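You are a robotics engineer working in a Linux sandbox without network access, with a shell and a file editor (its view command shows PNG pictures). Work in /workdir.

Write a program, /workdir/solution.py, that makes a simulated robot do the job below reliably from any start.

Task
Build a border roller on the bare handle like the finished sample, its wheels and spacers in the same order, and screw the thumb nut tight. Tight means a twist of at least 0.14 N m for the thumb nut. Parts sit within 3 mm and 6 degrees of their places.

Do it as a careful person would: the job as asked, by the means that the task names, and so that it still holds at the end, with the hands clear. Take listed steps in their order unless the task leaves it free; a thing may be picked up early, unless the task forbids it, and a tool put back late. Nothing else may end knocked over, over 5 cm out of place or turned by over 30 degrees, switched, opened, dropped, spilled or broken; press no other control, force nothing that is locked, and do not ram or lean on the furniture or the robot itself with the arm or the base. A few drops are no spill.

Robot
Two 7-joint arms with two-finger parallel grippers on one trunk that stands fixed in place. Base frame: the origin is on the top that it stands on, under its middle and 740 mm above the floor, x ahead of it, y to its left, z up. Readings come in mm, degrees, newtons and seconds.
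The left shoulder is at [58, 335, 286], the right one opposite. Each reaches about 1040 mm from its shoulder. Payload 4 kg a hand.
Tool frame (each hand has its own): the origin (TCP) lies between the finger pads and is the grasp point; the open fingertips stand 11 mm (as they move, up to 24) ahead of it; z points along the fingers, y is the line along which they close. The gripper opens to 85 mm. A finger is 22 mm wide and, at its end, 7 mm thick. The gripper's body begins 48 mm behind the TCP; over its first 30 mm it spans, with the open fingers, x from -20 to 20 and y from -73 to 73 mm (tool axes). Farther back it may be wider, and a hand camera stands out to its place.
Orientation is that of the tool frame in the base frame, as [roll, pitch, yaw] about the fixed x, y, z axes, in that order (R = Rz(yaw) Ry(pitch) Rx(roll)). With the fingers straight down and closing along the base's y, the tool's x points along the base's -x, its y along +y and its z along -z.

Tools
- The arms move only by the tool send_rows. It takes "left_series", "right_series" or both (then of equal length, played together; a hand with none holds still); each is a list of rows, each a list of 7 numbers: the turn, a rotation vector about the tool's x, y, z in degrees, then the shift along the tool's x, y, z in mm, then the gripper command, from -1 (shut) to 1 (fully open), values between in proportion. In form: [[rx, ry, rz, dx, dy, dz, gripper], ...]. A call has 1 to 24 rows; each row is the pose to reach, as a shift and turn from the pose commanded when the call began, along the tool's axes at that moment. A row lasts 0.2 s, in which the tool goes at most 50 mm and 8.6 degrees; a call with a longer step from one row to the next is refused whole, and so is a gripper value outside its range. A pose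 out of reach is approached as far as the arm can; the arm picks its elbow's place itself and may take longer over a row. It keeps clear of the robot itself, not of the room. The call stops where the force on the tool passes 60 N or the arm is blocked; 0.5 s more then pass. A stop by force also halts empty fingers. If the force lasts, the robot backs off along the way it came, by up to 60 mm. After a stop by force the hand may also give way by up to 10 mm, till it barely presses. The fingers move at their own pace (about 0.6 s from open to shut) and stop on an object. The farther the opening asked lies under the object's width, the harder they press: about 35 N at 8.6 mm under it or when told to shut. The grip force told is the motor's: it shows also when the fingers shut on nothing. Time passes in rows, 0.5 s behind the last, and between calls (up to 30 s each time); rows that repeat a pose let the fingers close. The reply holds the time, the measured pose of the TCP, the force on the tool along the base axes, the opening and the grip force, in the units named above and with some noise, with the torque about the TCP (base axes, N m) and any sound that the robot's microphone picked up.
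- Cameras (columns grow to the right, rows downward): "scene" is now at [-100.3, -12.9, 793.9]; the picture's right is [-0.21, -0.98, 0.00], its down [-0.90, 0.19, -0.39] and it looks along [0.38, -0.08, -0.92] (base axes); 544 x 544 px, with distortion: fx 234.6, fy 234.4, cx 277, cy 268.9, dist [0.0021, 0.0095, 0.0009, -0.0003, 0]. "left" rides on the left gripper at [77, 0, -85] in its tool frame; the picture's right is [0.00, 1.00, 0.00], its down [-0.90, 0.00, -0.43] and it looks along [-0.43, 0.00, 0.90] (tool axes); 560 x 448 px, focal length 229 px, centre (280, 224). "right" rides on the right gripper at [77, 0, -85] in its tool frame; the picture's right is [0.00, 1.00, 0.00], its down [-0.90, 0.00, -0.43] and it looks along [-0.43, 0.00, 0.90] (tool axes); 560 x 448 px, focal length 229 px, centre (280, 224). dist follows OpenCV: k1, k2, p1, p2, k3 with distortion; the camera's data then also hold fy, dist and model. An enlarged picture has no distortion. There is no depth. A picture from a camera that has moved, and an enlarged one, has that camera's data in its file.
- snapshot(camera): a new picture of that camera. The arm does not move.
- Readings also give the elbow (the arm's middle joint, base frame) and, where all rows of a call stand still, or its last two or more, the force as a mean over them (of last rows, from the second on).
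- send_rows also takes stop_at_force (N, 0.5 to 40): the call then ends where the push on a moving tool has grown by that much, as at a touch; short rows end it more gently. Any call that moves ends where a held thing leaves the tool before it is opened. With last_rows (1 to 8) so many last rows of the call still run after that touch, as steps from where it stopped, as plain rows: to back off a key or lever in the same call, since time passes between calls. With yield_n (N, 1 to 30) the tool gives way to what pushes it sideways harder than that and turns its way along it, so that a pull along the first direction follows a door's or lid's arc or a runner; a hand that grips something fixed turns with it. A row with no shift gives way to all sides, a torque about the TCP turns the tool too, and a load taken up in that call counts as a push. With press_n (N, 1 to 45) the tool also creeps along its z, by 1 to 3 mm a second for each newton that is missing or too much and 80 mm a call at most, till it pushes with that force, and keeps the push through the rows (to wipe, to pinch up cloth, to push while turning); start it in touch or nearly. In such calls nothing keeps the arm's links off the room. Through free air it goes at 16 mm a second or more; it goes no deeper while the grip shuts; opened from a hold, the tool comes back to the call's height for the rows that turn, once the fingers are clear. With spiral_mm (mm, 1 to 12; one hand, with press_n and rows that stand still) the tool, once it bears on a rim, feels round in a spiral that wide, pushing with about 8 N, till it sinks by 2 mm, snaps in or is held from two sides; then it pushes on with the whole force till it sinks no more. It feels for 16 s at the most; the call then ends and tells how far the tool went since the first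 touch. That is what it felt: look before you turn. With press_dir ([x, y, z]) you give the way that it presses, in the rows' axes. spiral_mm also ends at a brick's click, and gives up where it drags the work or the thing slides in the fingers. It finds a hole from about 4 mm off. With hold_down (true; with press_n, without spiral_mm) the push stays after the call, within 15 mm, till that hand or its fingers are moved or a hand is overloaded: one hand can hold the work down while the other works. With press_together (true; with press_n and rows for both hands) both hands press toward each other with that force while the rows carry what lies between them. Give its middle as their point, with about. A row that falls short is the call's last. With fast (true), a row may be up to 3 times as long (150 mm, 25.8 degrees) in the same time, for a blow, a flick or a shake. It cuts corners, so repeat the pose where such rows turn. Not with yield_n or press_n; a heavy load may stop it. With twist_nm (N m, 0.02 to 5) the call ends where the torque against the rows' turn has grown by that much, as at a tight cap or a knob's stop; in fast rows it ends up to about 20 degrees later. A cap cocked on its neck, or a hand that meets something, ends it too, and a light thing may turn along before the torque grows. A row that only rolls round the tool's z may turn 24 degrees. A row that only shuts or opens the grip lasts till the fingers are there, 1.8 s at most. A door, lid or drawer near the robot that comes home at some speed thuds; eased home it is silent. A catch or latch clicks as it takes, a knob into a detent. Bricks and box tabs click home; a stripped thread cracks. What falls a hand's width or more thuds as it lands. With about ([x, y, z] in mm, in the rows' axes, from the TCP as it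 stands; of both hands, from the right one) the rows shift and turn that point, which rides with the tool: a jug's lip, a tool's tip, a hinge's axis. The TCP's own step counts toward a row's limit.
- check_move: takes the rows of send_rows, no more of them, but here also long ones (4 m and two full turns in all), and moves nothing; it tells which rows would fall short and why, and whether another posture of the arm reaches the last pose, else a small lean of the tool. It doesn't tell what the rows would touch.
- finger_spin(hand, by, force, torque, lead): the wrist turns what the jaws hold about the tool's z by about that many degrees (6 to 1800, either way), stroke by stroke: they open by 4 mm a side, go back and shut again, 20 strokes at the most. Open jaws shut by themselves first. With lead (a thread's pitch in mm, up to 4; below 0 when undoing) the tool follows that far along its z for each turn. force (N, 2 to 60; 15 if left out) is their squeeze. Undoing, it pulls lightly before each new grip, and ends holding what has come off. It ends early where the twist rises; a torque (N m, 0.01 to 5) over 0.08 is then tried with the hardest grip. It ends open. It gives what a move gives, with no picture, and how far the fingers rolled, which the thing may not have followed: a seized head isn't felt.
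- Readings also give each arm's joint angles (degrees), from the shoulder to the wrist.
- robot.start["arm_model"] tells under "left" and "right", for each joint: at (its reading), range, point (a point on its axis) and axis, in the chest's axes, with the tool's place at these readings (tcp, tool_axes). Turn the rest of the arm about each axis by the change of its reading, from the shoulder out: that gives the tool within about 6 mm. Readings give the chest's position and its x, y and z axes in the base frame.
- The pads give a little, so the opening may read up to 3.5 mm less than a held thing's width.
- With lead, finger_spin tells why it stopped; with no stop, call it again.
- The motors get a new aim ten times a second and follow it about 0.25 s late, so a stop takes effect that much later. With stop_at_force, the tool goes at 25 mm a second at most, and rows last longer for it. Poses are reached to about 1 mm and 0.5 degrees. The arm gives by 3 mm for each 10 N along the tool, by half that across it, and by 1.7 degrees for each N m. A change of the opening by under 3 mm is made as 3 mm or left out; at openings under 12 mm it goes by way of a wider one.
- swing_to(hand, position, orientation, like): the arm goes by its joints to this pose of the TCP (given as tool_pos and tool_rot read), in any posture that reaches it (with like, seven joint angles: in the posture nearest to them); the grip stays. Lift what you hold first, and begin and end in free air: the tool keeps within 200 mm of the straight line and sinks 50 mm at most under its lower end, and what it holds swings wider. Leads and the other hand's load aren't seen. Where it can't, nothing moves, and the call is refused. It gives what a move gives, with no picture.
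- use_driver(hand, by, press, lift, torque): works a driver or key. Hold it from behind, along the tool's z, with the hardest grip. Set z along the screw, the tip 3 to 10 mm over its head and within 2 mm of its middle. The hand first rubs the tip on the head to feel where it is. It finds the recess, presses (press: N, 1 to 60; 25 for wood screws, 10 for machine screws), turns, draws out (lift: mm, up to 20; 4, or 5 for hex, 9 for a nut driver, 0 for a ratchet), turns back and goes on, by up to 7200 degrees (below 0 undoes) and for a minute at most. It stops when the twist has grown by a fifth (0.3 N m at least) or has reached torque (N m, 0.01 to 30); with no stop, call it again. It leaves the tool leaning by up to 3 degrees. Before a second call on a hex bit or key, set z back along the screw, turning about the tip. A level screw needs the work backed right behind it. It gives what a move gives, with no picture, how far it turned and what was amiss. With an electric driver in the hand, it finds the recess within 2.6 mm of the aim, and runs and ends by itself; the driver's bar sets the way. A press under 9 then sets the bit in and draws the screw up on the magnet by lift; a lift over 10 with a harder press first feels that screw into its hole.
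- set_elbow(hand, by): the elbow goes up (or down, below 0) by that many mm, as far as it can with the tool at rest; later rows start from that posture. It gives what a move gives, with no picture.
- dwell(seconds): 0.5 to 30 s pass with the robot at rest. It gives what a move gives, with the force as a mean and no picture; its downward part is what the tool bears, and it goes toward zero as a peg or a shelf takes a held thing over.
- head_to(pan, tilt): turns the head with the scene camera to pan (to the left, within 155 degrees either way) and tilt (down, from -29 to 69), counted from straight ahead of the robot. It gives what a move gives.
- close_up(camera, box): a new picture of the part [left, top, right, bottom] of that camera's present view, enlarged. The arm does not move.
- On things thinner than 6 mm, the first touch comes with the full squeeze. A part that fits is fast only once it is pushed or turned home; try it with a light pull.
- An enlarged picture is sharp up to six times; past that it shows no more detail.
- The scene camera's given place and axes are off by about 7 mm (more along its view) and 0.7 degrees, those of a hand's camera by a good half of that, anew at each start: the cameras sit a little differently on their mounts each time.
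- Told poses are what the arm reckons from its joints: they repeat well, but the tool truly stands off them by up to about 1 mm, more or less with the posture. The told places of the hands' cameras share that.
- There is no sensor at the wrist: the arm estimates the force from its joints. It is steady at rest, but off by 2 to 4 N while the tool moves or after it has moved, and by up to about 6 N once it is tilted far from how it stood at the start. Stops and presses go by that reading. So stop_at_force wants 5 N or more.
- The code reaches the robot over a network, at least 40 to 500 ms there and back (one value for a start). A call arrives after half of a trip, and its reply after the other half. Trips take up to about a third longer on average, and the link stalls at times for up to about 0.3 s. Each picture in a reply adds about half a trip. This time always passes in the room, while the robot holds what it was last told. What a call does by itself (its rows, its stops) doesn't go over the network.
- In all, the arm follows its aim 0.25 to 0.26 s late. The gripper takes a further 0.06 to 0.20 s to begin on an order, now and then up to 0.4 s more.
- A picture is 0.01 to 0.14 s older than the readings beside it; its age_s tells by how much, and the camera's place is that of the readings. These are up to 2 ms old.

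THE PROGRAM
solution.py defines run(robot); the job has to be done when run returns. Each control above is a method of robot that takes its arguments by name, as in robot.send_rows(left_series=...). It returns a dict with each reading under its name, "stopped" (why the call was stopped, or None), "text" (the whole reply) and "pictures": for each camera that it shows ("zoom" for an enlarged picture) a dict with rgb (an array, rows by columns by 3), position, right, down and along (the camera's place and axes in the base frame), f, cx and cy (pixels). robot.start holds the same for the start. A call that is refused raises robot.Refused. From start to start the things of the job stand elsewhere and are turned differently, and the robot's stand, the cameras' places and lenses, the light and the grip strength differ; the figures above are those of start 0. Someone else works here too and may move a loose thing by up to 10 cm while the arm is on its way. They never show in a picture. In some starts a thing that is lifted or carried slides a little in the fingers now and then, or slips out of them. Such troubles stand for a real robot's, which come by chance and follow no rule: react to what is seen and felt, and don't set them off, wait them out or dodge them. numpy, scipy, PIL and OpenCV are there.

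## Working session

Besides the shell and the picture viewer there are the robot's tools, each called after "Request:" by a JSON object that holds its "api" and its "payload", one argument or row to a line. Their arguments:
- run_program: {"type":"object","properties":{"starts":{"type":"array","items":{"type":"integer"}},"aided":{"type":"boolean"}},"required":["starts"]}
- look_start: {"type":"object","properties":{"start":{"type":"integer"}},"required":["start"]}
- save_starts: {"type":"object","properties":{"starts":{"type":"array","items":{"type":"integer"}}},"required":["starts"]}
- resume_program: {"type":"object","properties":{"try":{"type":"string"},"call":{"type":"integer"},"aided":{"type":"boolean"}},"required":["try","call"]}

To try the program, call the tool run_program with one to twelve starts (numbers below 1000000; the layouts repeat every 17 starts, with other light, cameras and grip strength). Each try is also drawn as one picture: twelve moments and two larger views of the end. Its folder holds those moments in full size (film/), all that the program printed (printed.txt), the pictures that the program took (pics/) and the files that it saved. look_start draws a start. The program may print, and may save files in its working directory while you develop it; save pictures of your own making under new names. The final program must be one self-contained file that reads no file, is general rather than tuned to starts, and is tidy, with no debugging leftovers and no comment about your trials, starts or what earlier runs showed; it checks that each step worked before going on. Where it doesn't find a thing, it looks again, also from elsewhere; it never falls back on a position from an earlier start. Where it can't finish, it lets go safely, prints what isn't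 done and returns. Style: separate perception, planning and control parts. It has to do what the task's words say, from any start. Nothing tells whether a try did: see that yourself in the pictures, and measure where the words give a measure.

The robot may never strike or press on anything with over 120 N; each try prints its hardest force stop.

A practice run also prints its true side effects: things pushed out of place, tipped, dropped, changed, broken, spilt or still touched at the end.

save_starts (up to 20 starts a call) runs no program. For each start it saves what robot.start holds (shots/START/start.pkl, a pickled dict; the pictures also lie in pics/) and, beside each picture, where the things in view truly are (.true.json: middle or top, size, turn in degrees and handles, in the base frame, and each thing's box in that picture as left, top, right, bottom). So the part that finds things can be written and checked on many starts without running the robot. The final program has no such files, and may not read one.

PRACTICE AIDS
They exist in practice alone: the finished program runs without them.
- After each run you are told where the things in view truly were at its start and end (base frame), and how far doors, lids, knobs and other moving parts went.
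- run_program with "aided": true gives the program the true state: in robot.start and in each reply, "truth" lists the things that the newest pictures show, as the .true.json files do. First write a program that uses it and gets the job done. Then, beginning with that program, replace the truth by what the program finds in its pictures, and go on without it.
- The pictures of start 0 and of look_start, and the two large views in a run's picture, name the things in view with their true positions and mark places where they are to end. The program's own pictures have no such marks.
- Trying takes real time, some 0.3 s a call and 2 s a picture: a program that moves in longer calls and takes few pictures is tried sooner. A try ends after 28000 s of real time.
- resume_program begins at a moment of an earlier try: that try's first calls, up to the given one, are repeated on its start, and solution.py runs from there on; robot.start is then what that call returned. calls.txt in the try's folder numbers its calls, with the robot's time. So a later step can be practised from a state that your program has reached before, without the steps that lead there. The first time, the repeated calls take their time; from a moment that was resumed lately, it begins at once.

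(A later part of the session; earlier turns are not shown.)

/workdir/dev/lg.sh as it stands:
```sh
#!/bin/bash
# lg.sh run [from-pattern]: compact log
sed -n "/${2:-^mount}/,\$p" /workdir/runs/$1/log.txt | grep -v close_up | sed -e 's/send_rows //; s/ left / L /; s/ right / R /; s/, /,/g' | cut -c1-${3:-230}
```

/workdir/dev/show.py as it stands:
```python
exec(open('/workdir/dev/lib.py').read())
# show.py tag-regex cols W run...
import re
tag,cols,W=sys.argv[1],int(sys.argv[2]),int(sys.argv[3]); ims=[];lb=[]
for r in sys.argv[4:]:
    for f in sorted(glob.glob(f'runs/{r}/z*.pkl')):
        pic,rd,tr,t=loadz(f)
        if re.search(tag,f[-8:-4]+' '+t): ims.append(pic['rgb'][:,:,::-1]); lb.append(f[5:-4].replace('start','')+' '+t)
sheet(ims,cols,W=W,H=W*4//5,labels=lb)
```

Request:
{"api": "run_program", "payload": {
  "starts": [114,115,116,117,118,119,120,121,122,123,124,125]
}}

```text
start 114: the program ran to its end; ended at 569 s after 238 calls; force stops 0; side effects: none; picture: runs/029_start114/film.png
truly, at the start (base frame, mm): roller handle middle [310.0, 48.0, 54.0], turned -130.0 degrees; roller core middle [404.0, -29.0, 40.0], turned 147.0 degrees; pink pattern wheel middle [599.0, 244.0, 15.0], turned 156.0 degrees; black spacer middle [107.0, -54.0, 13.0], turned 174.0 degrees; green pattern wheel middle [182.0, -175.0, 15.0], turned -180.0 degrees; black spacer middle [523.0, 144.0, 13.0], turned -178.0 degrees; yellow pattern wheel middle [337.0, -51.0, 15.0], turned -135.0 degrees; end collar middle [133.0, 17.0, 5.0], turned -107.0 degrees; thumb nut middle [511.0, 64.0, 15.0], turned -159.0 degrees; sample roller middle [486.0, 267.0, 56.0], turned 45.0 degrees; green t-shirt middle [416.0, 422.0, 23.0], its own corners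 (two of the hem, then the upper outer ends) [[493.0, 373.0, 2.0], [485.0, 464.0, 15.0], [439.0, 523.0, 11.0], [369.0, 325.0, 1.0]], the middle of its top edge [364.0, 521.0, 14.0], 24% lying open; roller parts board middle [371.0, 67.0, 4.0], turned 45.0 degrees; lantern post middle [613.0, 542.0, 65.0], turned 45.0 degrees; lantern post middle [574.0, 581.0, 65.0], turned 45.0 degrees
truly, at the end (base frame, mm): roller handle middle [311.0, 48.0, 54.0], turned -130.0 degrees; roller core middle [352.0, 97.0, 48.0], turned 149.0 degrees; pink pattern wheel middle [352.0, 97.0, 27.0], turned 149.0 degrees; green pattern wheel middle [352.0, 97.0, 50.0], turned -151.0 degrees; black spacer middle [352.0, 97.0, 61.0], turned -152.0 degrees; yellow pattern wheel middle [352.0, 97.0, 73.0], turned -151.0 degrees; end collar middle [353.0, 97.0, 85.0], turned -107.0 degrees; thumb nut middle [352.0, 97.0, 98.0], turned -158.0 degrees; green t-shirt middle [416.0, 422.0, 23.0], its own corners (two of the hem, then the upper outer ends) [[493.0, 373.0, 2.0], [485.0, 464.0, 15.0], [439.0, 523.0, 11.0], [369.0, 325.0, 1.0]], the middle of its top edge [364.0, 521.0, 14.0], 24% lying open; sample roller middle [486.0, 266.0, 56.0], turned 45.0 degrees; lantern post middle [574.0, 581.0, 65.0], turned 45.0 degrees; lantern post middle [613.0, 542.0, 65.0], turned 45.0 degrees; purple lantern panel middle [558.0, 637.0, 57.0], turned 45.0 degrees; green lantern panel middle [534.0, 661.0, 57.0], turned 45.0 degrees; purple lantern panel middle [510.0, 685.0, 57.0], turned 45.0 degrees; lantern post middle [614.0, 621.0, 65.0], turned 45.0 degrees
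Trying again: the wheel is not where it was.
The roller is built like the sample, and its thumb nut is tight.

start 115: the program ran to its end; ended at 811 s after 290 calls; force stops 0; side effects: none; picture: runs/029_start115/film.png
truly, at the start (base frame, mm): roller handle middle [342.0, 123.0, 54.0], turned 45.0 degrees; roller core middle [157.0, 67.0, 13.0], turned 62.0 degrees; pink pattern wheel middle [552.0, 119.0, 15.0], turned -3.0 degrees; black spacer middle [187.0, -69.0, 13.0], turned 159.0 degrees; green pattern wheel middle [181.0, -222.0, 13.0], turned -73.0 degrees; black spacer middle [585.0, 255.0, 13.0], turned 148.0 degrees; yellow pattern wheel middle [308.0, -20.0, 15.0], turned -100.0 degrees; end collar middle [139.0, -141.0, 13.0], turned -94.0 degrees; thumb nut middle [465.0, 35.0, 15.0], turned -43.0 degrees; sample roller middle [486.0, 267.0, 56.0], turned 45.0 degrees; roller parts board middle [371.0, 67.0, 4.0], turned 45.0 degrees; green t-shirt middle [416.0, 422.0, 23.0], its own corners (two of the hem, then the upper outer ends) [[493.0, 373.0, 2.0], [485.0, 464.0, 15.0], [439.0, 523.0, 11.0], [369.0, 325.0, 1.0]], the middle of its top edge [364.0, 521.0, 14.0], 24% lying open; lantern post middle [613.0, 542.0, 65.0], turned 45.0 degrees; lantern post middle [574.0, 581.0, 65.0], turned 45.0 degrees
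truly, at the end (base frame, mm): roller handle middle [321.0, 85.0, 54.0], turned -166.0 degrees; pink pattern wheel middle [383.0, 101.0, 27.0], turned -33.0 degrees; green pattern wheel middle [383.0, 101.0, 50.0], turned -93.0 degrees; black spacer middle [383.0, 101.0, 61.0], turned 147.0 degrees; yellow pattern wheel middle [383.0, 102.0, 73.0], turned -93.0 degrees; end collar middle [383.0, 101.0, 85.0], turned -94.0 degrees; thumb nut middle [383.0, 101.0, 98.0], turned -51.0 degrees; green t-shirt middle [416.0, 422.0, 23.0], its own corners (two of the hem, then the upper outer ends) [[493.0, 373.0, 2.0], [485.0, 464.0, 15.0], [439.0, 523.0, 11.0], [369.0, 325.0, 1.0]], the middle of its top edge [364.0, 521.0, 14.0], 24% lying open; sample roller middle [486.0, 267.0, 56.0], turned 45.0 degrees; lantern post middle [574.0, 581.0, 65.0], turned 45.0 degrees; lantern post middle [613.0, 542.0, 65.0], turned 45.0 degrees; purple lantern panel middle [558.0, 637.0, 57.0], turned 45.0 degrees; green lantern panel middle [534.0, 661.0, 57.0], turned 45.0 degrees; purple lantern panel middle [510.0, 685.0, 57.0], turned 45.0 degrees; lantern post middle [614.0, 621.0, 65.0], turned 45.0 degrees; lantern post middle [653.0, 582.0, 65.0], turned 45.0 degrees
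Trying again: the wheel is not where it was.
The roller is built like the sample, and its thumb nut is tight.

start 116: the program ran to its end; ended at 572 s after 233 calls; force stops 0; side effects: none; picture: runs/029_start116/film.png
truly, at the start (base frame, mm): roller handle middle [231.0, 115.0, 52.0], turned 126.0 degrees; roller core middle [177.0, 52.0, 36.0], turned -10.0 degrees; pink pattern wheel middle [502.0, 113.0, 15.0], turned 45.0 degrees; black spacer middle [275.0, -81.0, 13.0], turned 112.0 degrees; green pattern wheel middle [148.0, -215.0, 7.0], turned -140.0 degrees; black spacer middle [594.0, 194.0, 13.0], turned 105.0 degrees; yellow pattern wheel middle [344.0, 0.0, 15.0], turned -125.0 degrees; end collar middle [109.0, 5.0, 5.0], turned -166.0 degrees; thumb nut middle [484.0, 34.0, 15.0], turned -11.0 degrees; sample roller middle [486.0, 267.0, 56.0], turned 45.0 degrees; green t-shirt middle [416.0, 422.0, 23.0], its own corners (two of the hem, then the upper outer ends) [[493.0, 373.0, 2.0], [485.0, 464.0, 15.0], [439.0, 523.0, 11.0], [369.0, 325.0, 1.0]], the middle of its top edge [364.0, 521.0, 14.0], 24% lying open; roller parts board middle [371.0, 67.0, 4.0], turned 45.0 degrees; lantern post middle [613.0, 542.0, 65.0], turned 45.0 degrees; lantern post middle [574.0, 581.0, 65.0], turned 45.0 degrees; lantern post middle [653.0, 582.0, 65.0], turned 45.0 degrees; lantern post middle [614.0, 621.0, 65.0], turned 45.0 degrees
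truly, at the end (base frame, mm): roller handle middle [330.0, 90.0, 54.0], turned -165.0 degrees; pink pattern wheel middle [392.0, 107.0, 27.0], turned 50.0 degrees; black spacer middle [392.0, 106.0, 61.0], turned 109.0 degrees; green pattern wheel middle [392.0, 107.0, 50.0], turned -130.0 degrees; black spacer middle [392.0, 107.0, 38.0], turned 110.0 degrees; yellow pattern wheel middle [392.0, 106.0, 73.0], turned -130.0 degrees; end collar middle [392.0, 106.0, 85.0], turned -166.0 degrees; thumb nut middle [392.0, 107.0, 98.0], turned -16.0 degrees; green t-shirt middle [416.0, 422.0, 23.0], its own corners (two of the hem, then the upper outer ends) [[493.0, 373.0, 2.0], [485.0, 464.0, 15.0], [439.0, 523.0, 11.0], [369.0, 325.0, 1.0]], the middle of its top edge [364.0, 521.0, 14.0], 24% lying open; sample roller middle [486.0, 266.0, 56.0], turned 45.0 degrees; lantern post middle [574.0, 581.0, 65.0], turned 45.0 degrees; lantern post middle [613.0, 542.0, 65.0], turned 45.0 degrees; purple lantern panel middle [558.0, 637.0, 57.0], turned 45.0 degrees; green lantern panel middle [534.0, 661.0, 57.0], turned 45.0 degrees; purple lantern panel middle [510.0, 685.0, 57.0], turned 45.0 degrees; lantern post middle [614.0, 621.0, 65.0], turned 45.0 degrees
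The roller is built like the sample, and its thumb nut is tight.

start 117: the program ran to its end; ended at 413 s after 150 calls; force stops 0; side effects: none; picture: runs/029_start117/film.png
truly, at the start (base frame, mm): roller handle middle [354.0, 27.0, 54.0], turned 114.0 degrees; roller core middle [233.0, 17.0, 40.0], turned 45.0 degrees; pink pattern wheel middle [502.0, 117.0, 15.0], turned 45.0 degrees; black spacer middle [158.0, -10.0, 13.0], turned -20.0 degrees; green pattern wheel middle [98.0, -122.0, 15.0], turned -61.0 degrees; black spacer middle [584.0, 218.0, 13.0], turned -140.0 degrees; yellow pattern wheel middle [297.0, -67.0, 15.0], turned 45.0 degrees; end collar middle [167.0, -190.0, 13.0], turned -55.0 degrees; thumb nut middle [438.0, 96.0, 15.0], turned -169.0 degrees; sample roller middle [485.0, 270.0, 56.0], turned 45.0 degrees; green t-shirt middle [416.0, 422.0, 23.0], its own corners (two of the hem, then the upper outer ends) [[493.0, 373.0, 2.0], [485.0, 464.0, 15.0], [439.0, 523.0, 11.0], [369.0, 325.0, 1.0]], the middle of its top edge [364.0, 521.0, 14.0], 24% lying open; roller parts board middle [371.0, 71.0, 4.0], turned 45.0 degrees; lantern post middle [613.0, 542.0, 65.0], turned 45.0 degrees; lantern post middle [574.0, 581.0, 65.0], turned 45.0 degrees; lantern post middle [653.0, 582.0, 65.0], turned 45.0 degrees; lantern post middle [614.0, 621.0, 65.0], turned 45.0 degrees
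truly, at the end (base frame, mm): roller handle middle [358.0, 26.0, 54.0], turned 115.0 degrees; roller core middle [233.0, 17.0, 40.0], turned 45.0 degrees; pink pattern wheel middle [502.0, 117.0, 15.0], turned 45.0 degrees; black spacer middle [158.0, -10.0, 13.0], turned -20.0 degrees; green pattern wheel middle [98.0, -122.0, 15.0], turned -61.0 degrees; black spacer middle [584.0, 218.0, 13.0], turned -140.0 degrees; yellow pattern wheel middle [297.0, -67.0, 15.0], turned 45.0 degrees; end collar middle [167.0, -190.0, 13.0], turned -55.0 degrees; thumb nut middle [438.0, 96.0, 15.0], turned -169.0 degrees; green t-shirt middle [416.0, 422.0, 23.0], its own corners (two of the hem, then the upper outer ends) [[493.0, 373.0, 2.0], [485.0, 464.0, 15.0], [439.0, 523.0, 11.0], [369.0, 325.0, 1.0]], the middle of its top edge [364.0, 521.0, 14.0], 24% lying open; sample roller middle [485.0, 270.0, 56.0], turned 45.0 degrees; lantern post middle [574.0, 581.0, 65.0], turned 45.0 degrees; lantern post middle [613.0, 542.0, 65.0], turned 45.0 degrees; purple lantern panel middle [558.0, 637.0, 57.0], turned 45.0 degrees; green lantern panel middle [534.0, 661.0, 57.0], turned 45.0 degrees; purple lantern panel middle [510.0, 685.0, 57.0], turned 45.0 degrees
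Trying again: the handle slipped out of the fingers.
Trying again: the left hand was stopped in row 1 (left hand): the held thing left the tool; the commanded pose is now the measured one.
Trying again: the fingers missed the handle.
Trying again: the fingers missed the handle.
Trying again: the fingers missed the handle.
Trying again: the fingers missed the handle.
Trying again: the fingers missed the handle.
Giving up: the fingers missed the handle. Not done: fitting core, wheel, spacer, wheel, spacer, wheel, end collar, thumb nut; tightening the thumb nut.

start 118: the program ran to its end; ended at 546 s after 232 calls; force stops 0; side effects: none; picture: runs/029_start118/film.png
truly, at the start (base frame, mm): roller handle middle [395.0, 123.0, 54.0], turned -17.0 degrees; roller core middle [366.0, 8.0, 40.0], turned -159.0 degrees; pink pattern wheel middle [605.0, 231.0, 15.0], turned 133.0 degrees; black spacer middle [178.0, -68.0, 13.0], turned 31.0 degrees; green pattern wheel middle [269.0, -124.0, 15.0], turned 54.0 degrees; black spacer middle [530.0, 127.0, 13.0], turned -139.0 degrees; yellow pattern wheel middle [273.0, -13.0, 15.0], turned 5.0 degrees; end collar middle [175.0, 14.0, 13.0], turned -157.0 degrees; thumb nut middle [454.0, 16.0, 15.0], turned 132.0 degrees; sample roller middle [486.0, 267.0, 56.0], turned 45.0 degrees; green t-shirt middle [416.0, 422.0, 23.0], its own corners (two of the hem, then the upper outer ends) [[493.0, 373.0, 2.0], [485.0, 464.0, 15.0], [439.0, 523.0, 11.0], [369.0, 325.0, 1.0]], the middle of its top edge [364.0, 521.0, 14.0], 24% lying open; roller parts board middle [371.0, 67.0, 4.0], turned 45.0 degrees; lantern post middle [613.0, 542.0, 65.0], turned 45.0 degrees; lantern post middle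 [574.0, 581.0, 65.0], turned 45.0 degrees; lantern post middle [653.0, 582.0, 65.0], turned 45.0 degrees; lantern post middle [614.0, 621.0, 65.0], turned 45.0 degrees
truly, at the end (base frame, mm): roller handle middle [329.0, 89.0, 54.0], turned -165.0 degrees; roller core middle [391.0, 106.0, 48.0], turned -145.0 degrees; pink pattern wheel middle [391.0, 106.0, 27.0], turned 157.0 degrees; green pattern wheel middle [391.0, 106.0, 50.0], turned 35.0 degrees; black spacer middle [391.0, 106.0, 38.0], turned -145.0 degrees; yellow pattern wheel middle [391.0, 106.0, 73.0], turned -25.0 degrees; end collar middle [391.0, 106.0, 85.0], turned -149.0 degrees; thumb nut middle [391.0, 106.0, 98.0], turned 125.0 degrees; green t-shirt middle [416.0, 422.0, 23.0], its own corners (two of the hem, then the upper outer ends) [[493.0, 373.0, 2.0], [485.0, 464.0, 15.0], [439.0, 523.0, 11.0], [369.0, 325.0, 1.0]], the middle of its top edge [364.0, 521.0, 14.0], 24% lying open; sample roller middle [486.0, 267.0, 56.0], turned 45.0 degrees; lantern post middle [574.0, 581.0, 65.0], turned 45.0 degrees; lantern post middle [613.0, 542.0, 65.0], turned 45.0 degrees; purple lantern panel middle [558.0, 637.0, 57.0], turned 45.0 degrees; green lantern panel middle [534.0, 661.0, 57.0], turned 45.0 degrees; purple lantern panel middle [510.0, 685.0, 57.0], turned 45.0 degrees; lantern post middle [614.0, 621.0, 65.0], turned 45.0 degrees
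The roller is built like the sample, and its thumb nut is tight.

start 119: the program ran to its end; ended at 663 s after 241 calls; force stops 0; side effects: none; picture: runs/029_start119/film.png
truly, at the start (base frame, mm): roller handle middle [342.0, 28.0, 54.0], turned 132.0 degrees; roller core middle [139.0, 41.0, 32.0], turned 42.0 degrees; pink pattern wheel middle [545.0, 87.0, 15.0], turned 25.0 degrees; black spacer middle [97.0, -10.0, 5.0], turned -102.0 degrees; green pattern wheel middle [169.0, -161.0, 15.0], turned 41.0 degrees; black spacer middle [525.0, 177.0, 13.0], turned -109.0 degrees; yellow pattern wheel middle [192.0, -40.0, 15.0], turned 131.0 degrees; end collar middle [141.0, -227.0, 13.0], turned 80.0 degrees; thumb nut middle [428.0, 99.0, 15.0], turned -18.0 degrees; sample roller middle [452.0, 230.0, 56.0], turned 46.0 degrees; green t-shirt middle [381.0, 386.0, 23.0], its own corners (two of the hem, then the upper outer ends) [[458.0, 337.0, 2.0], [450.0, 428.0, 15.0], [404.0, 487.0, 11.0], [334.0, 290.0, 1.0]], the middle of its top edge [329.0, 485.0, 14.0], 24% lying open; roller parts board middle [339.0, 30.0, 4.0], turned 46.0 degrees; lantern post middle [578.0, 507.0, 65.0], turned 45.0 degrees; lantern post middle [539.0, 546.0, 65.0], turned 45.0 degrees
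truly, at the end (base frame, mm): roller handle middle [331.0, -38.0, 54.0], turned -95.0 degrees; pink pattern wheel middle [338.0, 26.0, 27.0], turned 49.0 degrees; green pattern wheel middle [338.0, 26.0, 50.0], turned 49.0 degrees; black spacer middle [338.0, 26.0, 38.0], turned -132.0 degrees; yellow pattern wheel middle [338.0, 26.0, 73.0], turned 107.0 degrees; end collar middle [338.0, 26.0, 85.0], turned 80.0 degrees; thumb nut middle [337.0, 26.0, 98.0], turned -27.0 degrees; green t-shirt middle [381.0, 386.0, 23.0], its own corners (two of the hem, then the upper outer ends) [[458.0, 337.0, 2.0], [450.0, 428.0, 15.0], [404.0, 487.0, 11.0], [334.0, 290.0, 1.0]], the middle of its top edge [329.0, 485.0, 14.0], 24% lying open; lantern post middle [539.0, 546.0, 65.0], turned 45.0 degrees; lantern post middle [578.0, 507.0, 65.0], turned 45.0 degrees; sample roller middle [452.0, 230.0, 56.0], turned 46.0 degrees; purple lantern panel middle [523.0, 602.0, 57.0], turned 45.0 degrees; green lantern panel middle [499.0, 626.0, 57.0], turned 45.0 degrees; lantern post middle [578.0, 585.0, 65.0], turned 45.0 degrees; purple lantern panel middle [475.0, 650.0, 57.0], turned 45.0 degrees; lantern post middle [617.0, 547.0, 65.0], turned 45.0 degrees
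The roller is built like the sample, and its thumb nut is tight.

start 120: the program ran to its end; ended at 651 s after 247 calls; force stops 0; side effects: none; picture: runs/029_start120/film.png
truly, at the start (base frame, mm): roller handle middle [343.0, 108.0, 54.0], turned -136.0 degrees; roller core middle [174.0, 92.0, 13.0], turned -129.0 degrees; pink pattern wheel middle [621.0, 228.0, 15.0], turned -169.0 degrees; black spacer middle [140.0, 32.0, 5.0], turned 104.0 degrees; green pattern wheel middle [219.0, -195.0, 15.0], turned 129.0 degrees; black spacer middle [553.0, 105.0, 13.0], turned 166.0 degrees; yellow pattern wheel middle [398.0, -64.0, 14.0], turned -117.0 degrees; end collar middle [81.0, -100.0, 13.0], turned 118.0 degrees; thumb nut middle [479.0, 50.0, 15.0], turned 12.0 degrees; sample roller middle [486.0, 267.0, 56.0], turned 45.0 degrees; roller parts board middle [371.0, 67.0, 4.0], turned 45.0 degrees; green t-shirt middle [416.0, 422.0, 23.0], its own corners (two of the hem, then the upper outer ends) [[493.0, 373.0, 2.0], [485.0, 464.0, 15.0], [439.0, 523.0, 11.0], [369.0, 325.0, 1.0]], the middle of its top edge [364.0, 521.0, 14.0], 24% lying open
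truly, at the end (base frame, mm): roller handle middle [343.0, 108.0, 54.0], turned -137.0 degrees; roller core middle [390.0, 152.0, 48.0], turned -70.0 degrees; pink pattern wheel middle [390.0, 152.0, 27.0], turned 171.0 degrees; green pattern wheel middle [389.0, 152.0, 50.0], turned 110.0 degrees; black spacer middle [389.0, 152.0, 38.0], turned 170.0 degrees; yellow pattern wheel middle [390.0, 152.0, 73.0], turned -131.0 degrees; end collar middle [390.0, 152.0, 85.0], turned 134.0 degrees; thumb nut middle [390.0, 152.0, 98.0], turned 14.0 degrees; green t-shirt middle [416.0, 422.0, 23.0], its own corners (two of the hem, then the upper outer ends) [[493.0, 373.0, 2.0], [485.0, 464.0, 15.0], [439.0, 523.0, 11.0], [369.0, 325.0, 1.0]], the middle of its top edge [364.0, 521.0, 14.0], 24% lying open; sample roller middle [486.0, 267.0, 56.0], turned 45.0 degrees; lantern post middle [574.0, 581.0, 65.0], turned 45.0 degrees; lantern post middle [613.0, 542.0, 65.0], turned 45.0 degrees; purple lantern panel middle [558.0, 637.0, 57.0], turned 45.0 degrees; green lantern panel middle [534.0, 661.0, 57.0], turned 45.0 degrees; purple lantern panel middle [510.0, 685.0, 57.0], turned 45.0 degrees; lantern post middle [614.0, 621.0, 65.0], turned 45.0 degrees
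The roller is built like the sample, and its thumb nut is tight.

start 121: the program ran to its end; ended at 602 s after 232 calls; force stops 0; side effects: none; picture: runs/029_start121/film.png
truly, at the start (base frame, mm): roller handle middle [342.0, 123.0, 54.0], turned 45.0 degrees; roller core middle [264.0, 2.0, 40.0], turned -10.0 degrees; pink pattern wheel middle [502.0, 113.0, 15.0], turned 45.0 degrees; black spacer middle [292.0, -111.0, 13.0], turned -5.0 degrees; green pattern wheel middle [130.0, -131.0, 15.0], turned -29.0 degrees; black spacer middle [634.0, 221.0, 13.0], turned -139.0 degrees; yellow pattern wheel middle [388.0, -40.0, 15.0], turned 129.0 degrees; end collar middle [176.0, -199.0, 13.0], turned -53.0 degrees; thumb nut middle [465.0, 64.0, 15.0], turned 155.0 degrees; sample roller middle [486.0, 267.0, 56.0], turned 45.0 degrees; roller parts board middle [371.0, 67.0, 4.0], turned 45.0 degrees; green t-shirt middle [416.0, 422.0, 23.0], its own corners (two of the hem, then the upper outer ends) [[493.0, 373.0, 2.0], [485.0, 464.0, 15.0], [439.0, 523.0, 11.0], [369.0, 325.0, 1.0]], the middle of its top edge [364.0, 521.0, 14.0], 24% lying open
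truly, at the end (base frame, mm): roller handle middle [341.0, 101.0, 54.0], turned -165.0 degrees; roller core middle [403.0, 117.0, 48.0], turned -10.0 degrees; pink pattern wheel middle [403.0, 117.0, 27.0], turned 50.0 degrees; black spacer middle [403.0, 117.0, 61.0], turned -11.0 degrees; green pattern wheel middle [403.0, 117.0, 50.0], turned -11.0 degrees; black spacer middle [403.0, 117.0, 38.0], turned -131.0 degrees; yellow pattern wheel middle [403.0, 117.0, 73.0], turned 110.0 degrees; end collar middle [402.0, 117.0, 85.0], turned -58.0 degrees; thumb nut middle [403.0, 117.0, 98.0], turned 144.0 degrees; green t-shirt middle [416.0, 422.0, 23.0], its own corners (two of the hem, then the upper outer ends) [[493.0, 373.0, 2.0], [485.0, 464.0, 15.0], [439.0, 523.0, 11.0], [369.0, 325.0, 1.0]], the middle of its top edge [364.0, 521.0, 14.0], 24% lying open; sample roller middle [486.0, 266.0, 56.0], turned 45.0 degrees; lantern post middle [574.0, 581.0, 65.0], turned 45.0 degrees; lantern post middle [613.0, 542.0, 65.0], turned 45.0 degrees; purple lantern panel middle [558.0, 637.0, 57.0], turned 45.0 degrees; green lantern panel middle [534.0, 661.0, 57.0], turned 45.0 degrees; purple lantern panel middle [510.0, 685.0, 57.0], turned 45.0 degrees
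The roller is built like the sample, and its thumb nut is tight.

start 122: the program ran to its end; ended at 646 s after 246 calls; force stops 0; side effects: none; picture: runs/029_start122/film.png
truly, at the start (base frame, mm): roller handle middle [283.0, 87.0, 54.0], turned 39.0 degrees; roller core middle [131.0, 29.0, 32.0], turned -115.0 degrees; pink pattern wheel middle [532.0, 106.0, 15.0], turned 137.0 degrees; black spacer middle [33.0, -186.0, 5.0], turned 41.0 degrees; green pattern wheel middle [170.0, -112.0, 15.0], turned 173.0 degrees; black spacer middle [546.0, 225.0, 13.0], turned 179.0 degrees; yellow pattern wheel middle [364.0, -83.0, 15.0], turned 31.0 degrees; end collar middle [109.0, -223.0, 9.0], turned -64.0 degrees; thumb nut middle [462.0, -7.0, 9.0], turned -98.0 degrees; sample roller middle [450.0, 231.0, 56.0], turned 45.0 degrees; roller parts board middle [336.0, 32.0, 4.0], turned 45.0 degrees; green t-shirt middle [381.0, 386.0, 23.0], its own corners (two of the hem, then the upper outer ends) [[458.0, 337.0, 2.0], [450.0, 429.0, 15.0], [404.0, 488.0, 11.0], [334.0, 290.0, 1.0]], the middle of its top edge [328.0, 485.0, 14.0], 24% lying open; lantern post middle [578.0, 507.0, 65.0], turned 45.0 degrees; lantern post middle [539.0, 546.0, 65.0], turned 45.0 degrees; lantern post middle [617.0, 547.0, 65.0], turned 45.0 degrees; lantern post middle [578.0, 586.0, 65.0], turned 45.0 degrees
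truly, at the end (base frame, mm): roller handle middle [288.0, 30.0, 54.0], turned -165.0 degrees; pink pattern wheel middle [349.0, 46.0, 27.0], turned 129.0 degrees; green pattern wheel middle [349.0, 46.0, 50.0], turned -170.0 degrees; black spacer middle [349.0, 46.0, 61.0], turned -170.0 degrees; yellow pattern wheel middle [349.0, 46.0, 73.0], turned 9.0 degrees; end collar middle [349.0, 46.0, 85.0], turned -65.0 degrees; thumb nut middle [350.0, 46.0, 98.0], turned -98.0 degrees; green t-shirt middle [381.0, 386.0, 23.0], its own corners (two of the hem, then the upper outer ends) [[458.0, 337.0, 2.0], [450.0, 429.0, 15.0], [404.0, 488.0, 11.0], [334.0, 290.0, 1.0]], the middle of its top edge [328.0, 485.0, 14.0], 24% lying open; lantern post middle [539.0, 546.0, 65.0], turned 45.0 degrees; lantern post middle [578.0, 507.0, 65.0], turned 45.0 degrees; sample roller middle [450.0, 231.0, 56.0], turned 45.0 degrees; purple lantern panel middle [523.0, 602.0, 57.0], turned 45.0 degrees; green lantern panel middle [499.0, 626.0, 57.0], turned 45.0 degrees; lantern post middle [578.0, 586.0, 65.0], turned 45.0 degrees; purple lantern panel middle [475.0, 650.0, 57.0], turned 45.0 degrees; lantern post middle [617.0, 547.0, 65.0], turned 45.0 degrees
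The roller is built like the sample, and its thumb nut is tight.

start 123: the program ran to its end; ended at 684 s after 249 calls; force stops 0; side effects: none; picture: runs/029_start123/film.png
truly, at the start (base frame, mm): roller handle middle [361.0, 64.0, 54.0], turned -145.0 degrees; roller core middle [198.0, 34.0, 40.0], turned 110.0 degrees; pink pattern wheel middle [535.0, 88.0, 15.0], turned -173.0 degrees; black spacer middle [147.0, 7.0, 9.0], turned 132.0 degrees; green pattern wheel middle [211.0, -148.0, 15.0], turned 24.0 degrees; black spacer middle [597.0, 151.0, 13.0], turned 148.0 degrees; yellow pattern wheel middle [392.0, -56.0, 15.0], turned -57.0 degrees; end collar middle [100.0, -124.0, 13.0], turned 138.0 degrees; thumb nut middle [442.0, 53.0, 15.0], turned -135.0 degrees; sample roller middle [486.0, 267.0, 56.0], turned 45.0 degrees; roller parts board middle [371.0, 67.0, 4.0], turned 45.0 degrees; green t-shirt middle [416.0, 422.0, 23.0], its own corners (two of the hem, then the upper outer ends) [[493.0, 373.0, 2.0], [485.0, 464.0, 15.0], [439.0, 523.0, 11.0], [369.0, 325.0, 1.0]], the middle of its top edge [364.0, 521.0, 14.0], 24% lying open
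truly, at the end (base frame, mm): roller handle middle [362.0, 64.0, 54.0], turned -145.0 degrees; roller core middle [415.0, 100.0, 48.0], turned 109.0 degrees; pink pattern wheel middle [415.0, 100.0, 27.0], turned 170.0 degrees; green pattern wheel middle [415.0, 100.0, 50.0], turned 49.0 degrees; black spacer middle [415.0, 100.0, 38.0], turned 169.0 degrees; yellow pattern wheel middle [415.0, 100.0, 73.0], turned -71.0 degrees; end collar middle [415.0, 100.0, 85.0], turned 136.0 degrees; thumb nut middle [415.0, 100.0, 98.0], turned -145.0 degrees; green t-shirt middle [416.0, 422.0, 23.0], its own corners (two of the hem, then the upper outer ends) [[493.0, 373.0, 2.0], [485.0, 464.0, 15.0], [439.0, 523.0, 11.0], [369.0, 325.0, 1.0]], the middle of its top edge [364.0, 521.0, 14.0], 24% lying open; sample roller middle [486.0, 267.0, 56.0], turned 45.0 degrees; lantern post middle [574.0, 581.0, 65.0], turned 45.0 degrees; lantern post middle [613.0, 542.0, 65.0], turned 45.0 degrees; purple lantern panel middle [558.0, 637.0, 57.0], turned 45.0 degrees; green lantern panel middle [534.0, 661.0, 57.0], turned 45.0 degrees; purple lantern panel middle [510.0, 685.0, 57.0], turned 45.0 degrees; lantern post middle [614.0, 621.0, 65.0], turned 45.0 degrees
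Trying again: the wheel is not where it was.
The roller is built like the sample, and its thumb nut is tight.

start 124: the program ran to its end; ended at 664 s after 253 calls; force stops 0; side effects: none; picture: runs/029_start124/film.png
truly, at the start (base frame, mm): roller handle middle [260.0, 84.0, 54.0], turned -15.0 degrees; roller core middle [210.0, -61.0, 40.0], turned -1.0 degrees; pink pattern wheel middle [491.0, 177.0, 15.0], turned 130.0 degrees; black spacer middle [165.0, -112.0, 13.0], turned -108.0 degrees; green pattern wheel middle [153.0, -218.0, 15.0], turned -76.0 degrees; black spacer middle [590.0, 215.0, 13.0], turned -126.0 degrees; yellow pattern wheel middle [280.0, -98.0, 15.0], turned 133.0 degrees; end collar middle [97.0, -1.0, 5.0], turned 12.0 degrees; thumb nut middle [358.0, -117.0, 7.0], turned 42.0 degrees; sample roller middle [450.0, 231.0, 56.0], turned 45.0 degrees; roller parts board middle [336.0, 32.0, 4.0], turned 45.0 degrees; green t-shirt middle [381.0, 386.0, 23.0], its own corners (two of the hem, then the upper outer ends) [[458.0, 337.0, 2.0], [450.0, 429.0, 15.0], [404.0, 488.0, 11.0], [334.0, 290.0, 1.0]], the middle of its top edge [328.0, 485.0, 14.0], 24% lying open
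truly, at the end (base frame, mm): roller handle middle [294.0, 36.0, 54.0], turned -166.0 degrees; pink pattern wheel middle [355.0, 52.0, 27.0], turned 128.0 degrees; green pattern wheel middle [355.0, 52.0, 50.0], turned -52.0 degrees; black spacer middle [355.0, 52.0, 38.0], turned -111.0 degrees; yellow pattern wheel middle [355.0, 52.0, 73.0], turned 128.0 degrees; end collar middle [356.0, 52.0, 85.0], turned 10.0 degrees; thumb nut middle [356.0, 52.0, 98.0], turned 56.0 degrees; green t-shirt middle [381.0, 386.0, 23.0], its own corners (two of the hem, then the upper outer ends) [[458.0, 337.0, 2.0], [450.0, 429.0, 15.0], [404.0, 488.0, 11.0], [334.0, 290.0, 1.0]], the middle of its top edge [328.0, 485.0, 14.0], 24% lying open; lantern post middle [539.0, 546.0, 65.0], turned 45.0 degrees; lantern post middle [578.0, 507.0, 65.0], turned 45.0 degrees; sample roller middle [450.0, 231.0, 56.0], turned 45.0 degrees; green lantern panel middle [499.0, 626.0, 57.0], turned 45.0 degrees; lantern post middle [578.0, 586.0, 65.0], turned 45.0 degrees; purple lantern panel middle [475.0, 650.0, 57.0], turned 45.0 degrees; lantern post middle [617.0, 547.0, 65.0], turned 45.0 degrees; green lantern panel middle [451.0, 674.0, 57.0], turned 45.0 degrees
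Trying again: the wheel is not where it was.
The roller is built like the sample, and its thumb nut is tight.

start 125: the program ran to its end; ended at 708 s after 259 calls; force stops 0; side effects: none; picture: runs/029_start125/film.png
truly, at the start (base frame, mm): roller handle middle [317.0, 107.0, 54.0], turned -147.0 degrees; roller core middle [367.0, 39.0, 40.0], turned 118.0 degrees; pink pattern wheel middle [582.0, 258.0, 15.0], turned -137.0 degrees; black spacer middle [134.0, -28.0, 13.0], turned -98.0 degrees; green pattern wheel middle [243.0, -163.0, 15.0], turned -122.0 degrees; black spacer middle [592.0, 159.0, 13.0], turned -32.0 degrees; yellow pattern wheel middle [172.0, 89.0, 7.0], turned 67.0 degrees; end collar middle [123.0, -200.0, 5.0], turned 147.0 degrees; thumb nut middle [448.0, 88.0, 15.0], turned -148.0 degrees; sample roller middle [486.0, 267.0, 56.0], turned 45.0 degrees; green t-shirt middle [416.0, 422.0, 23.0], its own corners (two of the hem, then the upper outer ends) [[493.0, 373.0, 2.0], [485.0, 464.0, 15.0], [439.0, 523.0, 11.0], [369.0, 325.0, 1.0]], the middle of its top edge [364.0, 521.0, 14.0], 24% lying open; roller parts board middle [371.0, 67.0, 4.0], turned 45.0 degrees; lantern post middle [613.0, 542.0, 65.0], turned 45.0 degrees; lantern post middle [574.0, 581.0, 65.0], turned 45.0 degrees; lantern post middle [653.0, 582.0, 65.0], turned 45.0 degrees; purple lantern panel middle [558.0, 637.0, 57.0], turned 45.0 degrees
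truly, at the end (base frame, mm): roller handle middle [316.0, 108.0, 54.0], turned -148.0 degrees; roller core middle [370.0, 142.0, 48.0], turned 107.0 degrees; pink pattern wheel middle [370.0, 142.0, 27.0], turned -133.0 degrees; green pattern wheel middle [370.0, 142.0, 50.0], turned -133.0 degrees; black spacer middle [370.0, 142.0, 38.0], turned -14.0 degrees; yellow pattern wheel middle [371.0, 142.0, 73.0], turned 47.0 degrees; end collar middle [370.0, 142.0, 85.0], turned 146.0 degrees; thumb nut middle [370.0, 142.0, 98.0], turned -139.0 degrees; green t-shirt middle [416.0, 422.0, 23.0], its own corners (two of the hem, then the upper outer ends) [[493.0, 373.0, 2.0], [485.0, 464.0, 15.0], [439.0, 523.0, 11.0], [369.0, 325.0, 1.0]], the middle of its top edge [364.0, 521.0, 14.0], 24% lying open; sample roller middle [485.0, 267.0, 56.0], turned 45.0 degrees; lantern post middle [574.0, 581.0, 65.0], turned 45.0 degrees; lantern post middle [613.0, 542.0, 65.0], turned 45.0 degrees; purple lantern panel middle [558.0, 637.0, 57.0], turned 45.0 degrees; green lantern panel middle [534.0, 661.0, 57.0], turned 45.0 degrees; purple lantern panel middle [510.0, 685.0, 57.0], turned 45.0 degrees; lantern post middle [614.0, 621.0, 65.0], turned 45.0 degrees
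Trying again: the core is not where it was.
The roller is built like the sample, and its thumb nut is tight.
```

```bash
cd /workdir && dev/lg.sh 029_start117 '^board' 260 | grep -v "^   [^h]" | awk '!/R \[38/' | grep -vE "\[-?1(79|80)\.[0-9],-?0\.[0-9],-13[45]\.[0-9]\].* w 8[45]" | sed -n 1,90p
```

```text
board [386.28  85.16  -0.03] 45.19
stock 
   handle 0.74 [380.7 -32.3  54. ] t0 y114 None 
option 0.4 [354.95  25.19  33.85] lean 0 yaw 114 open 48
# 28 76.1 L  [355.9,25.5,126.9] [-179.9,0.1,-65.8] F [0.6,0.0,-1.2] T [-0.04,0.08,0.04] w 85.1 0.1 q [21,34,-36,105,26,50,-4] 
again handle (0.65,array([381.38,-31.46,  8.  ]),0.0,113.9)
option 0.0 [355.87  26.14  33.85] lean 0 yaw 114 open 48
# 30 79.4 L  [355.8,25.7,73.9] [-179.9,0.1,-65.9] F [0.8,1.0,-0.4] T [-0.12,0.23,0.04] w 48.3 0.1 q [24,39,-32,108,30,42,-7] 
# 31 80.5 L  [356.4,26.2,55.5] [-179.9,0.1,-65.9] F [1.2,1.3,0.4] T [-0.17,0.16,0.06] w 48.3 0.1 q [25,41,-30,109,32,39,-9] 
# 32 82.5 L {'stop_at_force': 7.0} [356.3,25.6,33.3] [-179.9,0.1,-65.9] F [0.5,0.5,-0.1] T [-0.04,0.04,0.08] w 48.3 0.0 q [27,43,-28,110,33,36,-10] 
# 33 84.5 L  [356.0,26.2,33.8] [-179.9,0.1,-66.3] F [0.7,0.9,0.4] T [-0.12,0.14,0.03] w 29.9 35.8 q [27,43,-28,110,33,36,-10] 
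# 34 86.2 L  [356.4,25.8,65.8] [-179.9,0.1,-66.3] F [0.6,-0.1,0.3] T [0.09,0.1,0.05] w 0.0 28.4 q [25,40,-31,108,30,40,-7] stopped in row 2 (left hand): the held thing left the tool; the commanded pose is now the measured one
TROUBLE the handle slipped out of the fingers
# 35 87.2 L  [355.3,26.0,80.3] [-179.9,0.1,-66.4] F [0.8,1.8,-0.3] T [-0.2,0.18,0.01] w 0.0 28.8 q [24,38,-32,108,29,42,-6] stopped in row 1 (left hand): the held thing left the tool; the commanded pose is now the measured one
TROUBLE the L hand was stopped in row 1 (left hand): the held thing left the tool; the commanded pose is now the measured one
# 36 89.0 L  [355.3,26.3,140.4] [-179.9,0.1,-66.3] F [0.4,0.1,-0.3] T [0.01,0.02,0.03] w 0.0 28.8 q [21,32,-36,104,24,51,-2] 
stock 
   handle 0.74 [384.8 -32.6  54. ] t0 y115 None 
option 2.4 [358.18  24.49  33.84] lean 0 yaw 295 open 48
# 47 124.3 L  [358.5,24.5,127.1] [-179.8,0.3,114.8] F [1.2,1.7,0.9] T [-0.23,0.19,-0.07] w 85.1 0.1 q [3,56,-79,104,59,73,147] 
again handle (0.73,array([385.17,-31.92,  8.  ]),0.0,-42.2)
option 0.7 [431.85 -74.23  33.83] lean 0 yaw -42 open 48
# 49 128.0 L  [432.0,-74.8,72.9] [-179.9,-0.3,137.8] F [1.5,0.8,-0.6] T [-0.13,0.24,-0.01] w 48.3 0.1 q [17,66,-67,80,61,74,134] 
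# 50 129.1 L  [431.4,-74.8,56.0] [-179.8,-0.2,137.8] F [1.3,0.5,-0.4] T [-0.12,0.24,0.05] w 48.3 0.0 q [17,67,-66,81,62,72,134] 
# 51 131.1 L {'stop_at_force': 7.0} [431.4,-74.3,33.4] [179.8,0.1,137.7] F [0.4,0.3,-0.1] T [0.02,0.01,0.05] w 48.3 0.0 q [18,68,-64,82,64,70,132] 
# 52 133.0 L  [431.8,-74.3,33.8] [179.8,0.1,137.8] F [0.4,0.2,-0.1] T [0.02,0.0,0.06] w 0.0 26.4 q [18,68,-64,82,64,70,132] 
# 53 135.2 L  [431.8,-74.2,33.7] [179.8,0.1,137.8] F [0.4,0.2,0.0] T [0.03,0.03,0.03] w 48.3 0.1 q [18,68,-64,82,64,70,132] 
TROUBLE the fingers missed the handle
# 54 137.4 L  [431.8,-74.3,138.6] [179.8,0.2,137.8] F [0.3,1.3,-0.9] T [-0.09,0.14,0.17] w 48.3 0.1 q [17,60,-70,77,56,80,137] 
stock 
   handle 0.77 [384.9 -32.7  54. ] t0 y115 None 
option 2.4 [358.05  24.29  33.84] lean 0 yaw 295 open 48
# 65 173.2 L  [358.1,24.2,126.5] [-179.8,0.2,115.1] F [-0.6,0.4,-0.2] T [0.05,-0.02,0.17] w 85.1 0.0 q [2,59,-82,104,61,76,144] 
again handle (0.73,array([385.26,-31.69,  8.  ]),0.0,-43.3)
option 1.3 [431.14 -74.86  33.83] lean 0 yaw 137 open 48
# 67 180.3 L  [418.6,-57.1,127.6] [179.9,0.3,-79.0] F [0.7,-0.5,0.4] T [0.11,0.14,0.01] w 48.3 0.1 q [24,47,-43,83,34,64,6] 
# 68 182.7 L  [431.6,-75.6,74.3] [-179.9,-0.1,-43.2] F [1.3,0.4,1.0] T [-0.05,0.23,-0.03] w 48.3 0.0 q [30,51,-32,81,30,56,-26] 
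# 69 184.0 L  [431.0,-74.4,55.3] [-179.9,-0.1,-43.2] F [0.7,1.0,-0.3] T [-0.13,0.17,0.07] w 48.3 0.0 q [30,52,-31,82,31,54,-27] 
# 70 186.0 L {'stop_at_force': 7.0} [431.4,-75.3,34.0] [-179.9,-0.1,-43.2] F [0.6,-0.3,0.8] T [0.1,0.02,-0.05] w 48.3 0.0 q [31,54,-30,83,32,52,-28] 
# 71 187.9 L  [431.3,-75.0,33.7] [-179.9,-0.1,-43.2] F [-0.1,-0.2,1.1] T [0.07,-0.05,-0.01] w 0.0 28.9 q [31,54,-30,83,32,52,-28] 
# 72 189.9 L  [431.3,-75.0,33.6] [-179.9,-0.1,-43.2] F [-0.1,-0.3,1.0] T [0.12,-0.05,-0.02] w 48.3 0.1 q [31,54,-30,83,32,52,-28] 
TROUBLE the fingers missed the handle
# 73 192.1 L  [431.1,-74.4,138.1] [-180.0,-0.2,-43.2] F [1.4,1.5,-1.0] T [-0.28,0.21,-0.06] w 48.3 0.0 q [29,46,-35,78,27,64,-24] 
stock 
   handle 0.76 [384.7 -32.7  54. ] t0 y115 None 
option 2.4 [358.19  24.45  33.84] lean 0 yaw 295 open 48
# 84 228.7 L  [358.4,24.2,127.3] [-179.7,0.1,114.9] F [1.1,1.4,0.8] T [-0.22,0.17,-0.05] w 85.1 0.2 q [2,60,-82,104,61,76,144] 
again handle (0.72,array([385.11,-31.66,  8.  ]),0.0,-42.8)
option 4.7 [431.32 -74.48  33.83] lean 0 yaw -43 open 48
# 86 232.5 L  [431.2,-75.5,73.7] [179.9,-0.1,137.2] F [1.3,1.4,0.7] T [-0.22,0.11,0.04] w 48.3 0.1 q [16,68,-71,80,64,77,133] 
# 87 233.7 L  [431.0,-74.4,56.3] [179.9,-0.1,137.2] F [1.3,0.3,-0.5] T [0.0,0.18,-0.01] w 48.3 0.1 q [16,69,-70,82,65,75,132] 
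# 88 235.6 L {'stop_at_force': 7.0} [430.7,-74.2,33.5] [179.9,-0.1,137.2] F [0.2,0.8,0.5] T [-0.19,-0.02,-0.09] w 48.3 0.1 q [16,71,-69,82,67,73,131] 
# 89 237.8 L  [430.9,-74.3,33.9] [179.9,-0.1,137.2] F [0.0,0.8,0.5] T [-0.18,-0.05,-0.09] w 0.0 29.1 q [16,71,-69,82,67,73,131] 
# 90 239.8 L  [430.9,-74.3,33.8] [179.9,-0.1,137.2] F [0.1,0.8,0.4] T [-0.2,-0.05,-0.12] w 47.6 0.1 q [16,71,-69,82,67,73,131] 
TROUBLE the fingers missed the handle
# 91 241.9 L  [431.1,-74.4,138.1] [180.0,0.0,137.1] F [0.6,0.8,0.7] T [-0.12,0.14,0.04] w 47.6 0.0 q [16,63,-74,77,60,82,136] 
stock 
   handle 0.75 [384.8 -32.6  54. ] t0 y115 None 
option 2.4 [358.22  24.52  33.85] lean 0 yaw 295 open 48
# 102 278.6 L  [358.1,24.6,126.9] [-179.7,0.1,115.1] F [1.5,1.4,-1.0] T [-0.22,0.17,0.04] w 85.1 0.1 q [2,62,-85,104,63,79,143] 
again handle (0.74,array([385.03,-31.46,  8.  ]),0.0,-43.5)
option 5.3 [430.72 -74.84  33.83] lean 0 yaw 136 open 48
# 104 285.9 L  [418.2,-57.9,127.4] [179.9,0.3,-79.7] F [0.9,0.0,-1.9] T [-0.03,0.14,0.02] w 48.3 0.0 q [21,49,-49,83,39,66,3] 
# 105 288.4 L  [431.5,-75.2,74.3] [-179.9,-0.1,-43.8] F [1.0,1.0,0.9] T [-0.08,0.21,0.01] w 48.3 0.0 q [27,52,-38,81,35,58,-29] 
# 106 289.6 L  [430.8,-74.9,56.1] [180.0,-0.1,-43.3] F [1.3,0.5,0.2] T [-0.11,0.2,0.1] w 48.3 0.1 q [28,54,-37,82,36,56,-30] 
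# 107 291.6 L {'stop_at_force': 7.0} [430.1,-74.5,33.7] [-179.9,-0.1,-43.3] F [1.2,1.5,0.6] T [-0.12,0.18,0.09] w 48.3 0.1 q [28,55,-35,83,37,53,-31] 
# 108 293.6 L  [430.3,-74.5,34.1] [-179.9,-0.1,-43.3] F [1.0,1.5,0.6] T [-0.1,0.16,0.07] w 0.0 29.0 q [28,55,-35,83,37,53,-31] 
# 109 295.5 L  [430.3,-74.5,34.1] [-179.9,-0.1,-43.3] F [1.2,1.4,0.7] T [-0.07,0.18,0.06] w 47.6 0.0 q [28,55,-35,83,37,53,-31] 
TROUBLE the fingers missed the handle
# 110 297.7 L  [430.8,-74.2,138.3] [180.0,-0.2,-43.3] F [0.4,-0.7,-0.7] T [0.14,0.08,-0.04] w 47.6 0.0 q [26,48,-40,78,32,66,-27] 
stock 
   handle 0.76 [384.7 -32.7  54. ] t0 y115 None 
option 2.4 [357.95  24.3   33.84] lean 0 yaw 295 open 48
# 121 334.6 L  [357.9,24.0,126.4] [-179.7,0.0,115.0] F [-0.5,0.6,-0.1] T [-0.15,-0.05,0.05] w 85.1 0.0 q [2,63,-86,104,64,80,142] 
again handle (0.73,array([385.28,-31.53,  8.  ]),0.0,-39.5)
option 8.6 [433.89 -71.61  33.83] lean 0 yaw -40 open 48
# 123 338.3 L  [434.5,-71.7,73.7] [179.8,0.1,140.5] F [0.3,0.5,-0.3] T [-0.07,0.11,-0.03] w 48.3 0.1 q [15,69,-74,81,66,78,129] 
# 124 339.4 L  [433.8,-71.4,56.3] [179.8,0.1,140.4] F [0.7,1.3,-0.4] T [-0.19,0.25,0.01] w 48.3 0.1 q [15,70,-72,82,68,76,128] 
# 125 341.4 L {'stop_at_force': 7.0} [434.0,-71.8,33.9] [179.9,0.1,140.4] F [0.5,1.1,0.3] T [-0.26,0.12,0.06] w 48.3 0.1 q [15,73,-72,82,70,75,127] 
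# 126 343.4 L  [434.5,-71.6,33.7] [-179.8,-0.2,140.4] F [0.9,-0.2,-0.5] T [0.09,0.25,0.01] w 0.0 29.0 q [15,73,-72,82,70,75,128] 
# 127 345.4 L  [434.5,-71.6,33.7] [-179.8,-0.2,140.4] F [0.8,-0.4,-0.3] T [0.13,0.23,0.02] w 47.6 0.1 q [15,73,-72,82,70,75,128] 
TROUBLE the fingers missed the handle
# 128 347.5 L  [434.0,-71.7,137.6] [-179.8,-0.1,140.4] F [0.2,-0.1,0.4] T [-0.12,0.08,-0.06] w 48.1 0.2 q [15,64,-77,77,62,84,132] 
stock 
   handle 0.77 [384.6 -32.6  54. ] t0 y115 None 
option 2.4 [358.04  24.52  33.84] lean 0 yaw 295 open 48
# 139 381.9 L  [357.3,24.5,125.9] [180.0,-0.1,114.9] F [-0.4,-1.1,-0.1] T [0.14,-0.05,-0.05] w 85.1 0.0 q [2,63,-86,104,65,81,142] 
again handle (0.72,array([385.17,-31.63,  8.  ]),0.0,-42.1)
option 9.3 [431.91 -73.88  33.83] lean 0 yaw 138 open 48
# 141 389.1 L  [418.5,-56.3,127.2] [179.9,-0.2,-78.4] F [1.1,1.5,-0.5] T [-0.33,0.2,0.06] w 48.3 0.1 q [20,50,-52,84,41,66,0] 
```

```bash
cd /workdir && python3 dev/show.py 'again handle' 3 520 '029_start117'
```

```text
(no output)
```

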